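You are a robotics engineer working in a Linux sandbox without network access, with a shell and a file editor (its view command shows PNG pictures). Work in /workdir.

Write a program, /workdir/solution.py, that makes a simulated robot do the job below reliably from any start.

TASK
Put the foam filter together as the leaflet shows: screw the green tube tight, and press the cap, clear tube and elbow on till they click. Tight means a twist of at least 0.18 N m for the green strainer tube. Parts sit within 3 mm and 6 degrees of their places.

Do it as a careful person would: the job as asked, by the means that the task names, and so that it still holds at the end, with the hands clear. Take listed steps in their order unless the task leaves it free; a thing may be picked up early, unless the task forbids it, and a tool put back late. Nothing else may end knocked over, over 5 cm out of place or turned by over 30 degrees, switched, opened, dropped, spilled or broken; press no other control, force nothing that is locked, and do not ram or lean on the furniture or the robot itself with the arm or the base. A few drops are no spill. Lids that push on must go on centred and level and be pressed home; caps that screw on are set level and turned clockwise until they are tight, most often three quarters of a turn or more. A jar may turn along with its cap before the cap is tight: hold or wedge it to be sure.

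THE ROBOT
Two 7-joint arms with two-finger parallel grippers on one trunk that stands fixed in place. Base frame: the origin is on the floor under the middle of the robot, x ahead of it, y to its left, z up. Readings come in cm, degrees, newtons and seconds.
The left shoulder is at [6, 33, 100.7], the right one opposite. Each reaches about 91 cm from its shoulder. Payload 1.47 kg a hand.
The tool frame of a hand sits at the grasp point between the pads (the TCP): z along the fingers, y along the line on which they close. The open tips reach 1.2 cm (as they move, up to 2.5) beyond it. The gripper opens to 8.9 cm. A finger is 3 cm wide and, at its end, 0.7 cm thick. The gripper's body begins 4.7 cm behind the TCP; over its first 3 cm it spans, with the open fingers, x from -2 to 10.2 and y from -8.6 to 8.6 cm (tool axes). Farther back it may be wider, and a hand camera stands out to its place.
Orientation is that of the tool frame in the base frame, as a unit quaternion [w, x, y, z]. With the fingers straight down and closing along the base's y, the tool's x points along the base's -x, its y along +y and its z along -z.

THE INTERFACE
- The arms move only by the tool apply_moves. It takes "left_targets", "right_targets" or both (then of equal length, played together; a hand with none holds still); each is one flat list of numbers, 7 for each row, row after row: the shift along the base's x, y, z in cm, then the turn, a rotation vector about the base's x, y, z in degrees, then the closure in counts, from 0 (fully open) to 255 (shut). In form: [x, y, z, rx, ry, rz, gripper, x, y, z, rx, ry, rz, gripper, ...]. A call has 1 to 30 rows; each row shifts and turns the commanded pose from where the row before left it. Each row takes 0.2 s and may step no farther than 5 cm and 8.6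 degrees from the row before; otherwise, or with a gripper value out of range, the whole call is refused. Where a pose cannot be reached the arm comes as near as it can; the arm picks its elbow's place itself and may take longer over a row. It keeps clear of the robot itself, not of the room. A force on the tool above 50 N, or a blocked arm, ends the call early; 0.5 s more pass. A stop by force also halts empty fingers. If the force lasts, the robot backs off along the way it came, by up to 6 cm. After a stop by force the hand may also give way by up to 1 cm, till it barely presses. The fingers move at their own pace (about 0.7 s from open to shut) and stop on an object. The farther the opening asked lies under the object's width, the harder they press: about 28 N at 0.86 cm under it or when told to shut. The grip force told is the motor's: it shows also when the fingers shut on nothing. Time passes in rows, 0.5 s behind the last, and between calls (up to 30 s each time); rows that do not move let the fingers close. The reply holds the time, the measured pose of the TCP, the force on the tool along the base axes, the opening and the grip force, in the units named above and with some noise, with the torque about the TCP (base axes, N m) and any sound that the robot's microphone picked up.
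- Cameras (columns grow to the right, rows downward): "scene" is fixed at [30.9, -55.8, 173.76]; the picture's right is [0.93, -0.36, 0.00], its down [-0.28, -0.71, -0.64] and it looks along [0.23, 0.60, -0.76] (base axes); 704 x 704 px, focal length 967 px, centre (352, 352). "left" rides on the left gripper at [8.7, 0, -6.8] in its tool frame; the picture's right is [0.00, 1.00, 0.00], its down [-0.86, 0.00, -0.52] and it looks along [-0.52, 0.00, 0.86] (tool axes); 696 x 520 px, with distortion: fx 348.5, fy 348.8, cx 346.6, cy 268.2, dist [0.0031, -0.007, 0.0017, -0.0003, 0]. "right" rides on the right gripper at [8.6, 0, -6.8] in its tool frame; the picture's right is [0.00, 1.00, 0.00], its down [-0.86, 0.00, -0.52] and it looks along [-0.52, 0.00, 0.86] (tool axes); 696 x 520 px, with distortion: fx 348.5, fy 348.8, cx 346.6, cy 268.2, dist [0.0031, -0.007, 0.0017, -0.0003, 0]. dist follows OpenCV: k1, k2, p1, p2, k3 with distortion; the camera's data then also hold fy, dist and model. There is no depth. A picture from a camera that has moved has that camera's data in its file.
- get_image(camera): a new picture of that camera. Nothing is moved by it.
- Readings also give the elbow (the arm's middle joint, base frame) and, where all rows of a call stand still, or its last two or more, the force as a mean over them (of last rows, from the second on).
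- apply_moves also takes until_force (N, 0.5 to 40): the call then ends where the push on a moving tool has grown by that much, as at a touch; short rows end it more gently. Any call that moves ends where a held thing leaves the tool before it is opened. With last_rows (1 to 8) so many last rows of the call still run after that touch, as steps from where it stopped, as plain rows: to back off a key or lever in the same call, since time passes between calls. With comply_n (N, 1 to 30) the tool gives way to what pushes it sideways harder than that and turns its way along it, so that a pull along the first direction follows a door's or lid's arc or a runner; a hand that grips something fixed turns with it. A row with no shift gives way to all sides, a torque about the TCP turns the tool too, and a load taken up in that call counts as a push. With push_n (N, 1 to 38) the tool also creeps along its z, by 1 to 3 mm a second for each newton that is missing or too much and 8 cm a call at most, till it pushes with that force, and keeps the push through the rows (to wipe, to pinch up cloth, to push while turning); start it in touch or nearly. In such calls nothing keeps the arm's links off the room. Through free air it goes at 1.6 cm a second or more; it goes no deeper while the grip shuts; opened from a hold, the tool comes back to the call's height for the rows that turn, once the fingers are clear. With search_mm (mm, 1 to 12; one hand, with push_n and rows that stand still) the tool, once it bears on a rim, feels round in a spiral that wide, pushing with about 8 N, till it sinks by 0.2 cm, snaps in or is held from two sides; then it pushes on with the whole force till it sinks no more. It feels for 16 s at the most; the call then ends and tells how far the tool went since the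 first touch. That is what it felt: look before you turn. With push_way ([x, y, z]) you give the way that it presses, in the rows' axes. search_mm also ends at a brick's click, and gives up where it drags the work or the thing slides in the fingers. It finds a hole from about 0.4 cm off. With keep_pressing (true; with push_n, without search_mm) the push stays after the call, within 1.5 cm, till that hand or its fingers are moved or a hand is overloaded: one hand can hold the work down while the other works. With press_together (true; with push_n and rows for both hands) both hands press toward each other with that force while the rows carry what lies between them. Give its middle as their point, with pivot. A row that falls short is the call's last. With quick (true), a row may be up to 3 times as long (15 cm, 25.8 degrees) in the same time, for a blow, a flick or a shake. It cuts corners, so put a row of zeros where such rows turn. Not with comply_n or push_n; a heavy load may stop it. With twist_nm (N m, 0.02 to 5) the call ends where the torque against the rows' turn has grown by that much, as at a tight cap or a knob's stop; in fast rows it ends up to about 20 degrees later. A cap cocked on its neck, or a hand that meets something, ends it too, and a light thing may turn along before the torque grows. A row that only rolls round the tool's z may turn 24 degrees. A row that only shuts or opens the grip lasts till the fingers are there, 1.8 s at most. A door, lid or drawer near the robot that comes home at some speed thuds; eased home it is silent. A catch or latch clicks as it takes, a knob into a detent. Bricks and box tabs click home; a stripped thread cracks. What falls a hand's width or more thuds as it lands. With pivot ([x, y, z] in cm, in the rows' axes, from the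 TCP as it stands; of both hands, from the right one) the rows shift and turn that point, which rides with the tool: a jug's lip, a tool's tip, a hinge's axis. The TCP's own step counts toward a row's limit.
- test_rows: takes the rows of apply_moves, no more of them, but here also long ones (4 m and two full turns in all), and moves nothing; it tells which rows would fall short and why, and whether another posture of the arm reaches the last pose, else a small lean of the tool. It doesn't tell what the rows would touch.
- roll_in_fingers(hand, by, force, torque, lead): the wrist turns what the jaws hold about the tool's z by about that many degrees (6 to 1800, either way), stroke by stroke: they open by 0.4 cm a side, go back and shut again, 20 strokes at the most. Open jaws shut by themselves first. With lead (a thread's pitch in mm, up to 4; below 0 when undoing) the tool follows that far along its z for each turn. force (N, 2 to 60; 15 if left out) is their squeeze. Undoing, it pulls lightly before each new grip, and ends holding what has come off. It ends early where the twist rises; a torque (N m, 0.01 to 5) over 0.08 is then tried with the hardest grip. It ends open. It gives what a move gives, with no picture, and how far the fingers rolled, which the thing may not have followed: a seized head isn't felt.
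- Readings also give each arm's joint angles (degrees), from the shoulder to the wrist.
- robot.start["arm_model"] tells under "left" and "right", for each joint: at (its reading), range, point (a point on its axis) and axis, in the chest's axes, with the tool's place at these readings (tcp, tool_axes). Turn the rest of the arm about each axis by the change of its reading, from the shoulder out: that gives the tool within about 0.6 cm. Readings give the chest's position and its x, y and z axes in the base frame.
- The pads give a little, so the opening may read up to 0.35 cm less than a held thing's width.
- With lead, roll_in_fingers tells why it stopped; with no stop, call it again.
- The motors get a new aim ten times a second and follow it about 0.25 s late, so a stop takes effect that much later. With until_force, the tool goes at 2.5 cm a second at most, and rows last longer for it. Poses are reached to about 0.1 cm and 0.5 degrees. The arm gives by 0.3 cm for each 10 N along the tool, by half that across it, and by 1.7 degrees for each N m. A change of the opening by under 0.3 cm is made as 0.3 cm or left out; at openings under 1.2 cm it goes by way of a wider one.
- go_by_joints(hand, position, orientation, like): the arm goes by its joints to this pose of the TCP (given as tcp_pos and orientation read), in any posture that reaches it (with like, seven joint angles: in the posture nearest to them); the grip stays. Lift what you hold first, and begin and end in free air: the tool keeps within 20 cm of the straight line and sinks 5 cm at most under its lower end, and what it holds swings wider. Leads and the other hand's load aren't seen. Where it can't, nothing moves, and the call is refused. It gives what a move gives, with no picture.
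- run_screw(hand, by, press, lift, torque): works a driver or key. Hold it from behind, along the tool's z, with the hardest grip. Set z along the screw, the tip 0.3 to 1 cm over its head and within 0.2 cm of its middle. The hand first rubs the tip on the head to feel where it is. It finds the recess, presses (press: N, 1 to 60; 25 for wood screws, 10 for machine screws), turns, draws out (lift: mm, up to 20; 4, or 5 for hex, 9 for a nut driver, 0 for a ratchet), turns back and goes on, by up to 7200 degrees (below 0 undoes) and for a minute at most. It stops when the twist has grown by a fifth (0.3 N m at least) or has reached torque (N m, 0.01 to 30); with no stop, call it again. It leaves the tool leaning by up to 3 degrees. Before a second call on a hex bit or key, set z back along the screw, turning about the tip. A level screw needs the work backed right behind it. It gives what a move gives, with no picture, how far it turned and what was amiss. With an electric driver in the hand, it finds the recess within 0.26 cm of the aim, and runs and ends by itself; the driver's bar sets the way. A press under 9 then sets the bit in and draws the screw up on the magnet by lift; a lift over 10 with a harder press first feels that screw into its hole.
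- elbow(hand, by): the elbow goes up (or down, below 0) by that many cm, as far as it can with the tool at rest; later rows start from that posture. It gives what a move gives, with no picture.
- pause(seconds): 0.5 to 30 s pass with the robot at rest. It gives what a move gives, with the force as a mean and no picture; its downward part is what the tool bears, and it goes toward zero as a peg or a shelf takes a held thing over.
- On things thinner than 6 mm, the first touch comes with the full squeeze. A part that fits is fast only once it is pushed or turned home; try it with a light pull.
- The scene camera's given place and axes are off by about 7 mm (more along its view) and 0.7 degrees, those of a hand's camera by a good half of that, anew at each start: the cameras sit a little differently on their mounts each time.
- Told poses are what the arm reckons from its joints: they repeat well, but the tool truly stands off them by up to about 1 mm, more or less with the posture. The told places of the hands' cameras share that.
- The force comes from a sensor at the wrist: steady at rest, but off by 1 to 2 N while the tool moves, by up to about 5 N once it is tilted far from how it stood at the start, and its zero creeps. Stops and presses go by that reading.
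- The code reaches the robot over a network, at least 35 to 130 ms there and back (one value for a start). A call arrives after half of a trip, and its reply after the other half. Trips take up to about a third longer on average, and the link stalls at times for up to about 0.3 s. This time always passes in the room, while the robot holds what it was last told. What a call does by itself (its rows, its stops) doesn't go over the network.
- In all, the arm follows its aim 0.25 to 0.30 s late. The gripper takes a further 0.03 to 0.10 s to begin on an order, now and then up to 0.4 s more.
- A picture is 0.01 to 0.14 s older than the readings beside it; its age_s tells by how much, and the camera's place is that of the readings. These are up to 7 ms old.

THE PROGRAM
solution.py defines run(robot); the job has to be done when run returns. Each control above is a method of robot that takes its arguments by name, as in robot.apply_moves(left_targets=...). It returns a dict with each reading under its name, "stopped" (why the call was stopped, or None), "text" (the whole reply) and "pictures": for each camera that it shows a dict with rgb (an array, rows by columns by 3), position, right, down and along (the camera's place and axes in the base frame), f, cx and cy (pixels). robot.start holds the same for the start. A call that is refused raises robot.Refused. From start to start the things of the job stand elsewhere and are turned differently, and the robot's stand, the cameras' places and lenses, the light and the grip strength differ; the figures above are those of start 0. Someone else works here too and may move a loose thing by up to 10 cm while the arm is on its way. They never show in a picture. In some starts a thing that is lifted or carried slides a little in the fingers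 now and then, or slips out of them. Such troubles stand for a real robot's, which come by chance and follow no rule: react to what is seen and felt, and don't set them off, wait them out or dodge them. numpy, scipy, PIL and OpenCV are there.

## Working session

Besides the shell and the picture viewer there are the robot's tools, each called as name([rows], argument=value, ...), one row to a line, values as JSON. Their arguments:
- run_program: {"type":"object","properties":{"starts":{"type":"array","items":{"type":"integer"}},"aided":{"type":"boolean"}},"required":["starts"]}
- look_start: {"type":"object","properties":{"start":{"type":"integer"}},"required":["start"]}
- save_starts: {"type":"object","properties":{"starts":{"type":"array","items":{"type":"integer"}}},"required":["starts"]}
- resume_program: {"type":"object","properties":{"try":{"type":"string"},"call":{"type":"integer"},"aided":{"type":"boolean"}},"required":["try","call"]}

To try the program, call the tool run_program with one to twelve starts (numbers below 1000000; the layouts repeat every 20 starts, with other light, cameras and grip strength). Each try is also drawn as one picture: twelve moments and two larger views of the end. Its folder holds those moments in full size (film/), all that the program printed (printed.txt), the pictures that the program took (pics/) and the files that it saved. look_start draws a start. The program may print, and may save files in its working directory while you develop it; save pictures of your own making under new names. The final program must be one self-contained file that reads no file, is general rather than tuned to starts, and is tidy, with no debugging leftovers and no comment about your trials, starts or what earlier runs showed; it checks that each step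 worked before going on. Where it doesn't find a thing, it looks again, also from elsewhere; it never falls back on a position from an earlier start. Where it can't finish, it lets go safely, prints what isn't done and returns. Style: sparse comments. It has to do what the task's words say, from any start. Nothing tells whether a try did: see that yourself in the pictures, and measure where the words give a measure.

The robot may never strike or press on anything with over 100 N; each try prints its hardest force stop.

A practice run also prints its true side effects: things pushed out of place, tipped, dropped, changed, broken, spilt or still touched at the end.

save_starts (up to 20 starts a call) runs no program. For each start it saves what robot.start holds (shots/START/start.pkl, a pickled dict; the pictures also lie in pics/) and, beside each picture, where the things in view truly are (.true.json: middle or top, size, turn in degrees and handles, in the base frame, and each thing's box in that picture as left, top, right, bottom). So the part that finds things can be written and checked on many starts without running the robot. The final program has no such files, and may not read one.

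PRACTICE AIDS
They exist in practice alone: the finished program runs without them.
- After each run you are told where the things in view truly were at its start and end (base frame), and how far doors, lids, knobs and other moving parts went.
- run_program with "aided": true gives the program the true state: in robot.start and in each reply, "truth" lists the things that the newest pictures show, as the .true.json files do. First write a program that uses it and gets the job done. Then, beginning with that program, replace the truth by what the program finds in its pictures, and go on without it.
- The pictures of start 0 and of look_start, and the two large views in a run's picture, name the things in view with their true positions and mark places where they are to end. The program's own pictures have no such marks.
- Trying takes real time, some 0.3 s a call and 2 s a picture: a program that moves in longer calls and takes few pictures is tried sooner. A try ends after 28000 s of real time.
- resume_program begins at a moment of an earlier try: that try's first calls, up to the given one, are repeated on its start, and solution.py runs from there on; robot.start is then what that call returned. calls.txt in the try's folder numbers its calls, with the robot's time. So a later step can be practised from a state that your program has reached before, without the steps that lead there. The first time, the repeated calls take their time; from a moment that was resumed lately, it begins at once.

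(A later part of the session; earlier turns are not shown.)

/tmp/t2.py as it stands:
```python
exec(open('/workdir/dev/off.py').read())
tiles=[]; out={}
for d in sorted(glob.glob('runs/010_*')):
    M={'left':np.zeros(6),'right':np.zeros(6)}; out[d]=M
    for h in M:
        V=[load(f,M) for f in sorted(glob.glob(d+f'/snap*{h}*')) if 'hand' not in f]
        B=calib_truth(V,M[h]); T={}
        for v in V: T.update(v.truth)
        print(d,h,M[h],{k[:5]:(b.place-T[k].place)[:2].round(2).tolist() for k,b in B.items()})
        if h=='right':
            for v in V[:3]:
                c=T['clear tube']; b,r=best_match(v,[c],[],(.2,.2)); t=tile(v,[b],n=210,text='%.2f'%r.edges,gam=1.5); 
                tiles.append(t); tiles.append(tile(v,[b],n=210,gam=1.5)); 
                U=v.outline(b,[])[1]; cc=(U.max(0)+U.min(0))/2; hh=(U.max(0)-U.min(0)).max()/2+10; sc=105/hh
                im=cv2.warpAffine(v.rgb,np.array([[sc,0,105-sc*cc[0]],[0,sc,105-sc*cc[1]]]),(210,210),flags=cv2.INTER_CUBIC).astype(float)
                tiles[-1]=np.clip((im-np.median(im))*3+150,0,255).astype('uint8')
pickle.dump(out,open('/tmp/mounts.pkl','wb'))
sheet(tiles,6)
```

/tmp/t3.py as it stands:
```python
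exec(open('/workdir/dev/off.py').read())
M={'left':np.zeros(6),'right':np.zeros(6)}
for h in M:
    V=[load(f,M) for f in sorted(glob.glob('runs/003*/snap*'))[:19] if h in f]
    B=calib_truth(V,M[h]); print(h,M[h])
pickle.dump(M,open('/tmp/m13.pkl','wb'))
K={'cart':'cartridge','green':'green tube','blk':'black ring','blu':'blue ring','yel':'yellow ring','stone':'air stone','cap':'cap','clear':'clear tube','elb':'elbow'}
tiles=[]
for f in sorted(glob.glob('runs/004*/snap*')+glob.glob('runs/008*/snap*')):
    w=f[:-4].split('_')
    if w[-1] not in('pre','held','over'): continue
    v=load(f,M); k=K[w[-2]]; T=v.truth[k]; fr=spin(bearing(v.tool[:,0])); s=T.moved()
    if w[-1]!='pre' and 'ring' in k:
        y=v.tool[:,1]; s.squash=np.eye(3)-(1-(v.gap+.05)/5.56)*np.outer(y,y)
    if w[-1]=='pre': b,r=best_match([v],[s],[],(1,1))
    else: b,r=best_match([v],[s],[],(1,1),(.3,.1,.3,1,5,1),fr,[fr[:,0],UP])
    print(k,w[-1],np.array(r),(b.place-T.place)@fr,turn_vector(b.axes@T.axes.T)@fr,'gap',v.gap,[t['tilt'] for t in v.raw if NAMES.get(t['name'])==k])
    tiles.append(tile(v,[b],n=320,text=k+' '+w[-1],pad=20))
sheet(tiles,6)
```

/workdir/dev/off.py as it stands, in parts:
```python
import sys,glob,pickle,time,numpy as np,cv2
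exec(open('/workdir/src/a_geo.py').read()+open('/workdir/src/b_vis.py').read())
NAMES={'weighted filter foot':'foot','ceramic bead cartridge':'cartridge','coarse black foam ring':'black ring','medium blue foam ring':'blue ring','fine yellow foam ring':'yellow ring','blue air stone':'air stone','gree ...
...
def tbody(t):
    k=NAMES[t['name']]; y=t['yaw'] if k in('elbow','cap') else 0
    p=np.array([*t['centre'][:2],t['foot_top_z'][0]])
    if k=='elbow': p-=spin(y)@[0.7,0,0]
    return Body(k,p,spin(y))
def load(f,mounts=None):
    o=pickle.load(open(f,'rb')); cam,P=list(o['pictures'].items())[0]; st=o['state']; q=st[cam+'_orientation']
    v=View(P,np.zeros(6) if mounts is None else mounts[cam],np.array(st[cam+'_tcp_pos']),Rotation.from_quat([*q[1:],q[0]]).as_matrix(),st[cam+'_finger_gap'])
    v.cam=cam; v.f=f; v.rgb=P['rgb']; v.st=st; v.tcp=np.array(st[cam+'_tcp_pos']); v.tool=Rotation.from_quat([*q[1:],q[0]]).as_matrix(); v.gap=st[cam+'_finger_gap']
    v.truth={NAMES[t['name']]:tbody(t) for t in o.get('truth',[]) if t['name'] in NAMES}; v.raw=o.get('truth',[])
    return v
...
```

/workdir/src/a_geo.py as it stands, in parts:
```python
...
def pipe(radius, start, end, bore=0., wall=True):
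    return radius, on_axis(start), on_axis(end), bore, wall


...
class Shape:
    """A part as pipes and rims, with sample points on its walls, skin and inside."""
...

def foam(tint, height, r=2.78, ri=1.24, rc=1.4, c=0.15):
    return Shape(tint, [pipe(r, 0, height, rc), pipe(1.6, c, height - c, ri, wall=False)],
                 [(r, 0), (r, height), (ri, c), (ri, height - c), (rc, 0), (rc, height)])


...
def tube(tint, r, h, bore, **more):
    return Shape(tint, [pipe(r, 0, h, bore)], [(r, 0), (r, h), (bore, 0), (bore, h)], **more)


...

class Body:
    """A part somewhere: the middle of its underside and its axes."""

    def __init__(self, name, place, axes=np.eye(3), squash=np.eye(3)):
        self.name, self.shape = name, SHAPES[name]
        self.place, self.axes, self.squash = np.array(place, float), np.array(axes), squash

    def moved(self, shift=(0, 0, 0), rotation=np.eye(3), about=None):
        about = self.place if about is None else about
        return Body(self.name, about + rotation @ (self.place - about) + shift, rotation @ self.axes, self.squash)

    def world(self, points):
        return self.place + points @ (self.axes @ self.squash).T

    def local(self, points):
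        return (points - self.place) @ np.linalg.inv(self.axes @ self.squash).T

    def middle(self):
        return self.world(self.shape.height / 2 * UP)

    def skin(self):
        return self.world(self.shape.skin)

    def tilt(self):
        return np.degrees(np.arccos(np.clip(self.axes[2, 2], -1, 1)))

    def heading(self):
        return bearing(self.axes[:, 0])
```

```bash
cd /workdir && python3 - <<'EOF'
import json
j=json.load(open('shots/3/pics/000_scene.true.json'))
for t in j['things']: print(t['name'],t['size'],t['foot_top_z'])
s=open('src/a_geo.py').read()
a=s.index("def foam("); b=s.index("class Body:")
s=s[:a]+'''def tube(tint, radius, height, bore, **more):
    rims = [(r, z) for r in (radius, bore) for z in (0, height)]
    return Shape(tint, [pipe(radius, 0, height, bore)], rims, **more)


def foam(tint, height):
    rims = [(r, z) for r, edge in ((2.79, 0.03), (1.4, 0), (1.245, 0.14)) for z in (edge, height - edge)]
    return Shape(tint, [pipe(2.79, 0.03, height - 0.03, 1.4), pipe(1.6, 0.14, height - 0.14, 1.245, wall=False)], rims)


def elbow():
    bend = [(1.2 - 1.2 * np.cos(a), 0, 1.57 + 1.2 * np.sin(a)) for a in np.radians([0, 22, 45, 68, 90])]
    line = [1.25, *bend, (2.6, 0, 2.77)]
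    return Shape('dark', [pipe(1.18, 0, 1.25)] + [pipe(0.9, a, b) for a, b in zip(line, line[1:])],
                 [(1.18, 0), (1.18, 1.25), (0.9, line[1]), (0.9, line[-1], np.array([1., 0, 0]))])


SHAPES = {
    'foot': Shape('grey', [pipe(5.33, 0, 0.82), pipe(2.4, 0.82, 1.6, wall=False), pipe(1.055, 1.95, 4.35),
                           pipe(0.88, 4.35, 4.55, wall=False), pipe(0.49, 4.55, 5.65)],
                  [(5.33, 0), (5.33, 0.82), (1.055, 1.95), (1.055, 4.35), (0.49, 4.55), (0.49, 5.65)]),
    'cartridge': tube('beads', 2.8, 2.58, 1.12),
    'green tube': Shape('green', [pipe(1.9, 0, 0.68), pipe(1.185, 0.68, 7.35, 0.815)],
                        [(1.9, 0), (1.9, 0.68), (1.185, 7.35), (0.815, 7.35)]),
    'black ring': foam('dark', 2.2),
    'blue ring': foam('blue', 1.8),
    'yellow ring': foam('yellow', 1.6),
    'air stone': Shape('blue', [pipe(0.72, 0.08, 2.88)], [(0.72, 0.08), (0.72, 2.88)]),
    'cap': Shape('dark', [pipe(2.29, 0, 1.18), pipe(2.1, 1.18, 1.4, wall=False), pipe(0.68, 1.4, 2.32)],
                 [(2.29, 0), (2.29, 1.18), (0.68, 1.4), (0.68, 2.32)]),
    'clear tube': tube('grey', 0.89, 6, 0.71, opaque=False),
    'elbow': elbow(),
}


'''+s[b:]
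open('src/a_geo.py','w').write(s)
EOF
sed -i 's/best_match(v,/best_match([v],/' /tmp/t2.py; python3 /tmp/t2.py | cut -c1-200; python3 /tmp/t3.py
```

```text
weighted filter foot [10.6, 10.6, 5.8] [75.0, 80.8]
ceramic bead cartridge [5.6, 5.5, 2.6] [75.4, 78.0]
coarse black foam ring [5.6, 5.5, 2.2] [75.4, 77.6]
medium blue foam ring [5.6, 5.5, 1.8] [75.4, 77.2]
fine yellow foam ring [5.6, 5.5, 1.6] [75.4, 77.0]
blue air stone [1.4, 1.4, 3.0] [75.4, 78.4]
green strainer tube [3.8, 3.8, 7.4] [75.4, 82.8]
black filter cap [4.6, 4.6, 2.4] [75.4, 77.8]
clear lift tube [1.8, 1.8, 6.0] [75.4, 81.4]
black outlet elbow [3.8, 2.4, 3.7] [75.4, 79.1]
fittings tray [22.0, 22.0, 1.5] [75.0, 76.5]
foam tray [22.0, 22.0, 1.2] [75.0, 76.2]
runs/010_start1 left [-0.46 -0.07  0.19  0.02 -0.5   0.66] {'foot': [0.07, -0.08], 'cartr': [0.06, -0.1], 'black': [0.03, -0.06], 'blue ': [0.02, -0.05], 'yello': [0.03, -0.04], 'air s': [0.05, 0.12],
runs/010_start1 right [-0.22 -0.45  0.16 -0.3   0.27  0.51] {'foot': [0.05, -0.05], 'cartr': [0.03, -0.02], 'black': [0.03, -0.03], 'blue ': [0.03, 0.03], 'yello': [0.04, -0.03], 'air s': [-0.01, -0.0
runs/010_start11 left [-0.03 -0.32  0.21  0.    0.14 -0.14] {'foot': [-0.15, -0.07], 'cartr': [-0.12, -0.02], 'black': [-0.09, -0.06], 'blue ': [-0.12, -0.06], 'yello': [-0.08, -0.03], 'air s': [0.0, 
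runs/010_start11 right [ 0.08 -0.06  0.01  0.03 -0.38 -0.35] {'foot': [0.04, 0.05], 'cartr': [-0.04, 0.15], 'black': [0.01, 0.06], 'blue ': [-0.07, 0.12], 'yello': [0.04, 0.13], 'air s': [0.12, -0.06]
runs/010_start14 left [-0.11  0.49 -0.6  -0.55 -0.36 -0.23] {'foot': [-0.15, 0.01], 'cartr': [-0.07, -0.03], 'black': [-0.1, 0.03], 'blue ': [-0.15, 0.0], 'yello': [-0.12, -0.01], 'air s': [-0.09, -0.
runs/010_start14 right [-0.25 -0.13 -0.67  0.18  0.01 -0.2 ] {'foot': [-0.02, -0.06], 'cartr': [0.09, -0.13], 'black': [0.06, -0.07], 'blue ': [0.01, -0.06], 'yello': [0.03, -0.11], 'air s': [0.04, -0
runs/010_start16 left [ 0.46 -0.13  0.21 -0.31  0.34  0.28] {'foot': [-0.06, 0.04], 'cartr': [-0.06, 0.06], 'black': [0.0, 0.0], 'blue ': [0.01, 0.03], 'yello': [-0.07, 0.11], 'air s': [-0.04, -0.2], 
runs/010_start16 right [-0.45  0.16  0.62  0.03  0.37  0.33] {'foot': [-0.12, 0.02], 'cartr': [-0.13, -0.08], 'black': [-0.04, -0.09], 'blue ': [-0.04, -0.05], 'yello': [-0.14, 0.0], 'air s': [-0.06, 
runs/010_start2 left [-0.13  0.38 -1.11  0.17  0.19  0.07] {'foot': [-0.19, -0.06], 'cartr': [-0.16, -0.07], 'black': [-0.15, -0.05], 'blue ': [-0.13, -0.07], 'yello': [-0.17, -0.07], 'air s': [0.05, 
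runs/010_start2 right [ 0.02  0.25  0.25 -0.15  0.18  0.21] {'foot': [-0.09, 0.01], 'cartr': [-0.09, -0.02], 'black': [-0.1, -0.04], 'blue ': [0.0, 0.0], 'yello': [-0.12, -0.06], 'air s': [-0.05, -0.0
runs/010_start9 left [ 0.32 -0.26 -0.02 -0.15  0.14  0.11] {'foot': [0.06, -0.17], 'cartr': [0.08, -0.17], 'black': [0.02, -0.17], 'blue ': [0.12, -0.19], 'yello': [0.09, -0.15], 'air s': [0.08, -0.35
runs/010_start9 right [-0.06 -0.15  0.34 -0.36  0.35  0.24] {'foot': [-0.01, -0.0], 'cartr': [0.01, -0.06], 'black': [-0.02, -0.06], 'blue ': [0.07, -0.02], 'yello': [0.03, -0.06], 'air s': [-0.02, -0
left [ 0.22  0.46  0.85  0.1  -0.15  0.11]
right [ 0.08 -0.28 -0.17  0.15  0.3   0.4 ]
cartridge pre [1.   0.7  0.96] [ 0.11 -0.03 -0.  ] [-0.    0.   -2.19] gap 7.6 [0]
cartridge held [0.84 0.57 0.8 ] [ 0.13 -0.03  0.04] [0.05 0.62 0.  ] gap 5.47 [0]
cartridge over [0.84 0.68 0.78] [ 0.11 -0.01 -0.07] [ 0.06  0.37 -0.  ] gap 5.47 [0]
green tube pre [1.   0.86 0.99] [ 0.14 -0.03 -0.  ] [ 0.   -0.    0.07] gap 4.45 [0]
green tube held [0.63 0.9  0.97] [ 0.06 -0.08 -0.01] [ 0.02 -0.09 -0.  ] gap 2.37 [0]
green tube over [0.63 0.73 0.99] [ 0.1  -0.05 -0.06] [-0.08 -0.1  -0.  ] gap 2.37 [0]
black ring pre [1.   0.78 0.99] [ 0.12 -0.04  0.  ] [-0.    0.    4.08] gap 7.52 [0]
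black ring held [0.9  0.71 0.99] [ 0.12 -0.11 -0.04] [-0.12  0.73  0.06] gap 5.31 [0]
black ring over [0.9  0.71 0.99] [ 0.07 -0.01  0.05] [-0.11  1.01  0.02] gap 5.31 [0]
blue ring pre [1.   0.85 0.99] [ 0.21 -0.09  0.  ] [-0.    0.    3.82] gap 7.65 [0]
blue ring held [0.91 0.76 0.99] [ 0.19 -0.08  0.1 ] [0.09 0.44 0.06] gap 5.15 [0]
blue ring over [0.91 0.78 0.99] [0.19 0.04 0.21] [ 0.24 -0.15  0.06] gap 5.15 [0]
yellow ring pre [1.   0.83 0.99] [ 0.18 -0.11  0.  ] [ 0.    0.   -4.23] gap 7.6 [0]
yellow ring held [0.91 0.77 0.99] [0.16 0.   0.09] [-0.12  0.32  0.34] gap 4.93 [0]
yellow ring over [0.91 0.75 0.99] [0.16 0.01 0.09] [0.12 0.33 0.23] gap 4.93 [0]
air stone pre [1.   0.79 0.98] [ 0.06 -0.03  0.  ] [-0.   -0.   -0.01] gap 3.36 [0]
air stone held [0.61 0.79 0.98] [ 0.12 -0.03 -0.11] [-0.12  0.41  0.  ] gap 1.44 [0]
air stone over [0.58 0.75 0.98] [ 0.16 -0.01 -0.04] [ 0.01  0.08 -0.  ] gap 1.44 [0]
cap pre [1.   0.72 0.99] [ 0.15 -0.03 -0.  ] [ 0.   -0.    0.97] gap 6.64 [0]
cap held [0.87 0.62 0.99] [ 0.1   0.   -0.06] [ 0.05 -0.32 -0.  ] gap 4.51 [0]
cap over [0.9  0.58 0.99] [ 0.12 -0.03 -0.38] [-0.21 -1.13 -0.  ] gap 4.51 [1]
clear tube pre [1.   0.48 0.99] [ 0.11 -0.12 -0.  ] [ 0.    0.   -0.51] gap 3.84 [0]
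clear tube held [0.68 0.34 0.99] [ 0.01 -0.02 -0.58] [-0.21  0.4   0.  ] gap 1.79 [0]
clear tube over [0.63 0.8  0.57] [ 0.07 -0.03  0.02] [-0.27  0.07  0.  ] gap 1.79 [0]
elbow pre [1.   0.75 0.99] [ 0.12 -0.04 -0.  ] [ 0.    0.   -0.37] gap 4.4 [0]
elbow held [0.82 0.67 0.98] [ 0.04 -0.   -0.06] [ 0.07 -0.11  0.02] gap 2.37 [1]
elbow over [0.87 0.44 0.99] [ 0.03 -0.03 -0.03] [ 0.03 -0.26 -0.07] gap 2.37 [0]Traceback (most recent call last):
  File "<stdin>", line 3, in <module>
KeyError: 'size'
```

```bash
cd /workdir && python3 - <<'EOF'
s=open('src/a_geo.py').read()
a=s.index("def foam("); b=s.index("class Body:")
s=s[:a]+'''def tube(tint, radius, height, bore, **more):
    rims = [(r, z) for r in (radius, bore) for z in (0, height)]
    return Shape(tint, [pipe(radius, 0, height, bore)], rims, **more)


def foam(tint, height):
    rims = [(r, z) for r, edge in ((2.79, 0.03), (1.4, 0), (1.245, 0.14)) for z in (edge, height - edge)]
    return Shape(tint, [pipe(2.79, 0.03, height - 0.03, 1.4), pipe(1.6, 0.14, height - 0.14, 1.245, wall=False)], rims)


def elbow():
    bend = [(1.2 - 1.2 * np.cos(a), 0, 1.57 + 1.2 * np.sin(a)) for a in np.radians([0, 22, 45, 68, 90])]
    line = [1.25, *bend, (2.6, 0, 2.77)]
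    return Shape('dark', [pipe(1.18, 0, 1.25)] + [pipe(0.9, a, b) for a, b in zip(line, line[1:])],
                 [(1.18, 0), (1.18, 1.25), (0.9, line[1]), (0.9, line[-1], np.array([1., 0, 0]))])


SHAPES = {
    'foot': Shape('grey', [pipe(5.31, 0, 0.85), pipe(2.4, 0.85, 1.6, wall=False), pipe(1.055, 1.95, 4.35),
                           pipe(0.88, 4.35, 4.55, wall=False), pipe(0.49, 4.55, 5.7)],
                  [(5.31, 0), (5.31, 0.85), (1.055, 1.95), (1.055, 4.35), (0.49, 4.55), (0.49, 5.7)]),
    'cartridge': tube('beads', 2.8, 2.58, 1.12),
    'green tube': Shape('green', [pipe(1.9, 0, 0.68), pipe(1.185, 0.68, 7.35, 0.815)],
                        [(1.9, 0), (1.9, 0.68), (1.185, 7.35), (0.815, 7.35)]),
    'black ring': foam('dark', 2.2),
    'blue ring': foam('blue', 1.8),
    'yellow ring': foam('yellow', 1.6),
    'air stone': Shape('blue', [pipe(0.72, 0.08, 2.88)], [(0.72, 0.08), (0.72, 2.88)]),
    'cap': Shape('dark', [pipe(2.29, 0, 1.18), pipe(2.1, 1.18, 1.4, wall=False), pipe(0.68, 1.4, 2.32)],
                 [(2.29, 0), (2.29, 1.18), (0.68, 1.4), (0.68, 2.32)]),
    'clear tube': tube('grey', 0.89, 6, 0.71, opaque=False),
    'elbow': elbow(),
}


'''+s[b:]
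open('src/a_geo.py','w').write(s)
EOF
python3 /tmp/t2.py | cut -c1-200; python3 /tmp/t3.py
```

```text
runs/010_start1 left [-0.45 -0.09  0.19 -0.   -0.51  0.65] {'foot': [0.08, -0.1], 'cartr': [0.08, -0.1], 'black': [0.03, -0.07], 'blue ': [0.02, -0.06], 'yello': [0.03, -0.05], 'air s': [0.02, -0.18],
runs/010_start1 right [-0.21 -0.48  0.2  -0.34  0.23  0.54] {'foot': [0.07, -0.04], 'cartr': [0.05, -0.03], 'black': [0.05, -0.03], 'blue ': [0.05, 0.0], 'yello': [0.05, -0.05], 'air s': [-0.01, -0.07
runs/010_start11 left [-0.02 -0.33  0.22 -0.02  0.13 -0.13] {'foot': [-0.15, -0.09], 'cartr': [-0.11, -0.02], 'black': [-0.09, -0.07], 'blue ': [-0.12, -0.07], 'yello': [-0.08, -0.04], 'air s': [0.0, 
runs/010_start11 right [ 0.06 -0.05  0.04  0.07 -0.38 -0.39] {'foot': [0.04, 0.07], 'cartr': [-0.06, 0.16], 'black': [0.01, 0.04], 'blue ': [-0.08, 0.08], 'yello': [0.03, 0.13], 'air s': [0.12, -0.05]
runs/010_start14 left [-0.09  0.46 -0.6  -0.6  -0.4  -0.26] {'foot': [-0.14, -0.01], 'cartr': [-0.06, -0.03], 'black': [-0.1, 0.01], 'blue ': [-0.16, -0.01], 'yello': [-0.12, -0.02], 'air s': [-0.07, 
runs/010_start14 right [-0.26 -0.15 -0.65  0.16  0.   -0.18] {'foot': [-0.01, -0.04], 'cartr': [0.1, -0.13], 'black': [0.08, -0.06], 'blue ': [0.02, -0.07], 'yello': [0.04, -0.11], 'air s': [0.04, -0.
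runs/010_start16 left [ 0.48 -0.14  0.2  -0.33  0.31  0.25] {'foot': [-0.05, 0.02], 'cartr': [-0.05, 0.06], 'black': [-0.0, -0.01], 'blue ': [0.0, 0.03], 'yello': [-0.07, 0.1], 'air s': [-0.02, -0.12]
runs/010_start16 right [-0.45  0.15  0.64  0.01  0.37  0.35] {'foot': [-0.11, 0.04], 'cartr': [-0.13, -0.08], 'black': [-0.02, -0.09], 'blue ': [-0.03, -0.07], 'yello': [-0.13, 0.01], 'air s': [-0.06,
runs/010_start2 left [-0.12  0.36 -1.1   0.15  0.19  0.07] {'foot': [-0.18, -0.08], 'cartr': [-0.16, -0.08], 'black': [-0.15, -0.05], 'blue ': [-0.13, -0.08], 'yello': [-0.17, -0.07], 'air s': [-0.23,
runs/010_start2 right [ 0.02  0.24  0.28 -0.16  0.15  0.22] {'foot': [-0.08, 0.03], 'cartr': [-0.09, -0.02], 'black': [-0.09, -0.03], 'blue ': [0.0, 0.0], 'yello': [-0.12, -0.06], 'air s': [-0.04, -0.
runs/010_start9 left [ 0.33 -0.28 -0.01 -0.19  0.13  0.1 ] {'foot': [0.07, -0.19], 'cartr': [0.08, -0.18], 'black': [0.02, -0.18], 'blue ': [0.11, -0.2], 'yello': [0.09, -0.16], 'air s': [0.09, -0.27]
runs/010_start9 right [-0.06 -0.16  0.37 -0.36  0.34  0.26] {'foot': [0.01, 0.01], 'cartr': [0.03, -0.06], 'black': [-0.01, -0.06], 'blue ': [0.08, -0.05], 'yello': [0.04, -0.06], 'air s': [-0.02, -0.
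left [ 0.22  0.46  0.85  0.08 -0.16  0.12]
right [ 0.07 -0.28 -0.17  0.14  0.31  0.41]
cartridge pre [1.   0.7  0.97] [ 0.11 -0.02 -0.  ] [-0.    0.   -1.42] gap 7.6 [0]
cartridge held [0.84 0.57 0.8 ] [ 0.13 -0.02  0.06] [0.02 0.54 0.  ] gap 5.47 [0]
cartridge over [0.84 0.68 0.78] [ 0.12 -0.01 -0.05] [ 0.04  0.28 -0.  ] gap 5.47 [0]
green tube pre [1.   0.86 0.99] [ 0.12 -0.02 -0.  ] [-0.   0.   1.2] gap 4.45 [0]
green tube held [0.62 0.89 0.98] [ 0.04 -0.07  0.  ] [ 0.01  0.04 -0.  ] gap 2.37 [0]
green tube over [0.6  0.73 0.99] [ 0.08 -0.03 -0.03] [-0.08  0.02 -0.  ] gap 2.37 [0]
black ring pre [1.   0.79 0.99] [ 0.12 -0.03  0.  ] [-0.    0.    2.85] gap 7.52 [0]
black ring held [0.9  0.71 0.99] [ 0.12 -0.1  -0.04] [-0.1   0.68  0.05] gap 5.31 [0]
black ring over [0.9  0.72 0.99] [ 0.07 -0.    0.04] [-0.14  0.98  0.03] gap 5.31 [0]
blue ring pre [1.   0.87 0.99] [ 0.22 -0.08  0.  ] [-0.    0.    1.96] gap 7.65 [0]
blue ring held [0.91 0.77 0.99] [ 0.19 -0.08  0.09] [0.03 0.46 0.07] gap 5.15 [0]
blue ring over [0.91 0.78 0.99] [0.19 0.04 0.18] [0.22 0.17 0.05] gap 5.15 [0]
yellow ring pre [1.   0.84 0.99] [ 0.19 -0.11  0.  ] [-0.    0.   -3.38] gap 7.6 [0]
yellow ring held [0.91 0.78 0.99] [0.16 0.01 0.07] [-0.12  0.42  0.4 ] gap 4.93 [0]
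yellow ring over [0.91 0.75 0.99] [0.15 0.02 0.08] [0.11 0.4  0.22] gap 4.93 [0]
air stone pre [1.   0.79 0.98] [ 0.05 -0.01  0.  ] [-0.    0.   -0.01] gap 3.36 [0]
air stone held [0.58 0.82 0.98] [ 0.11 -0.02 -0.12] [-0.11  0.16  0.  ] gap 1.44 [0]
air stone over [0.58 0.75 0.98] [ 0.16 -0.    0.04] [-0.01 -0.03 -0.  ] gap 1.44 [0]
cap pre [1.   0.71 0.98] [ 0.13 -0.02  0.  ] [ 0.   -0.    4.76] gap 6.64 [0]
cap held [0.88 0.61 0.98] [0.08 0.01 0.05] [0.07 0.02 0.  ] gap 4.51 [0]
cap over [0.9  0.58 0.98] [ 0.11 -0.02 -0.26] [-0.23 -0.94 -0.  ] gap 4.51 [1]
clear tube pre [1.   0.48 0.99] [ 0.12 -0.11 -0.  ] [ 0.    0.   -0.53] gap 3.84 [0]
clear tube held [0.62 0.43 0.99] [ 0.1  -0.    0.03] [-0.31  0.03  0.  ] gap 1.79 [0]
clear tube over [0.63 0.82 0.57] [ 0.05 -0.01  0.01] [-0.3   0.15  0.  ] gap 1.79 [0]
elbow pre [1.   0.74 0.99] [ 0.11 -0.02  0.  ] [-0.    0.   -0.49] gap 4.4 [0]
elbow held [0.83 0.66 0.98] [ 0.03  0.01 -0.03] [ 0.09  0.03 -0.03] gap 2.37 [1]
elbow over [0.77 0.45 0.99] [ 0.02 -0.02 -0.01] [ 0.1  -0.16  0.  ] gap 2.37 [0]
```

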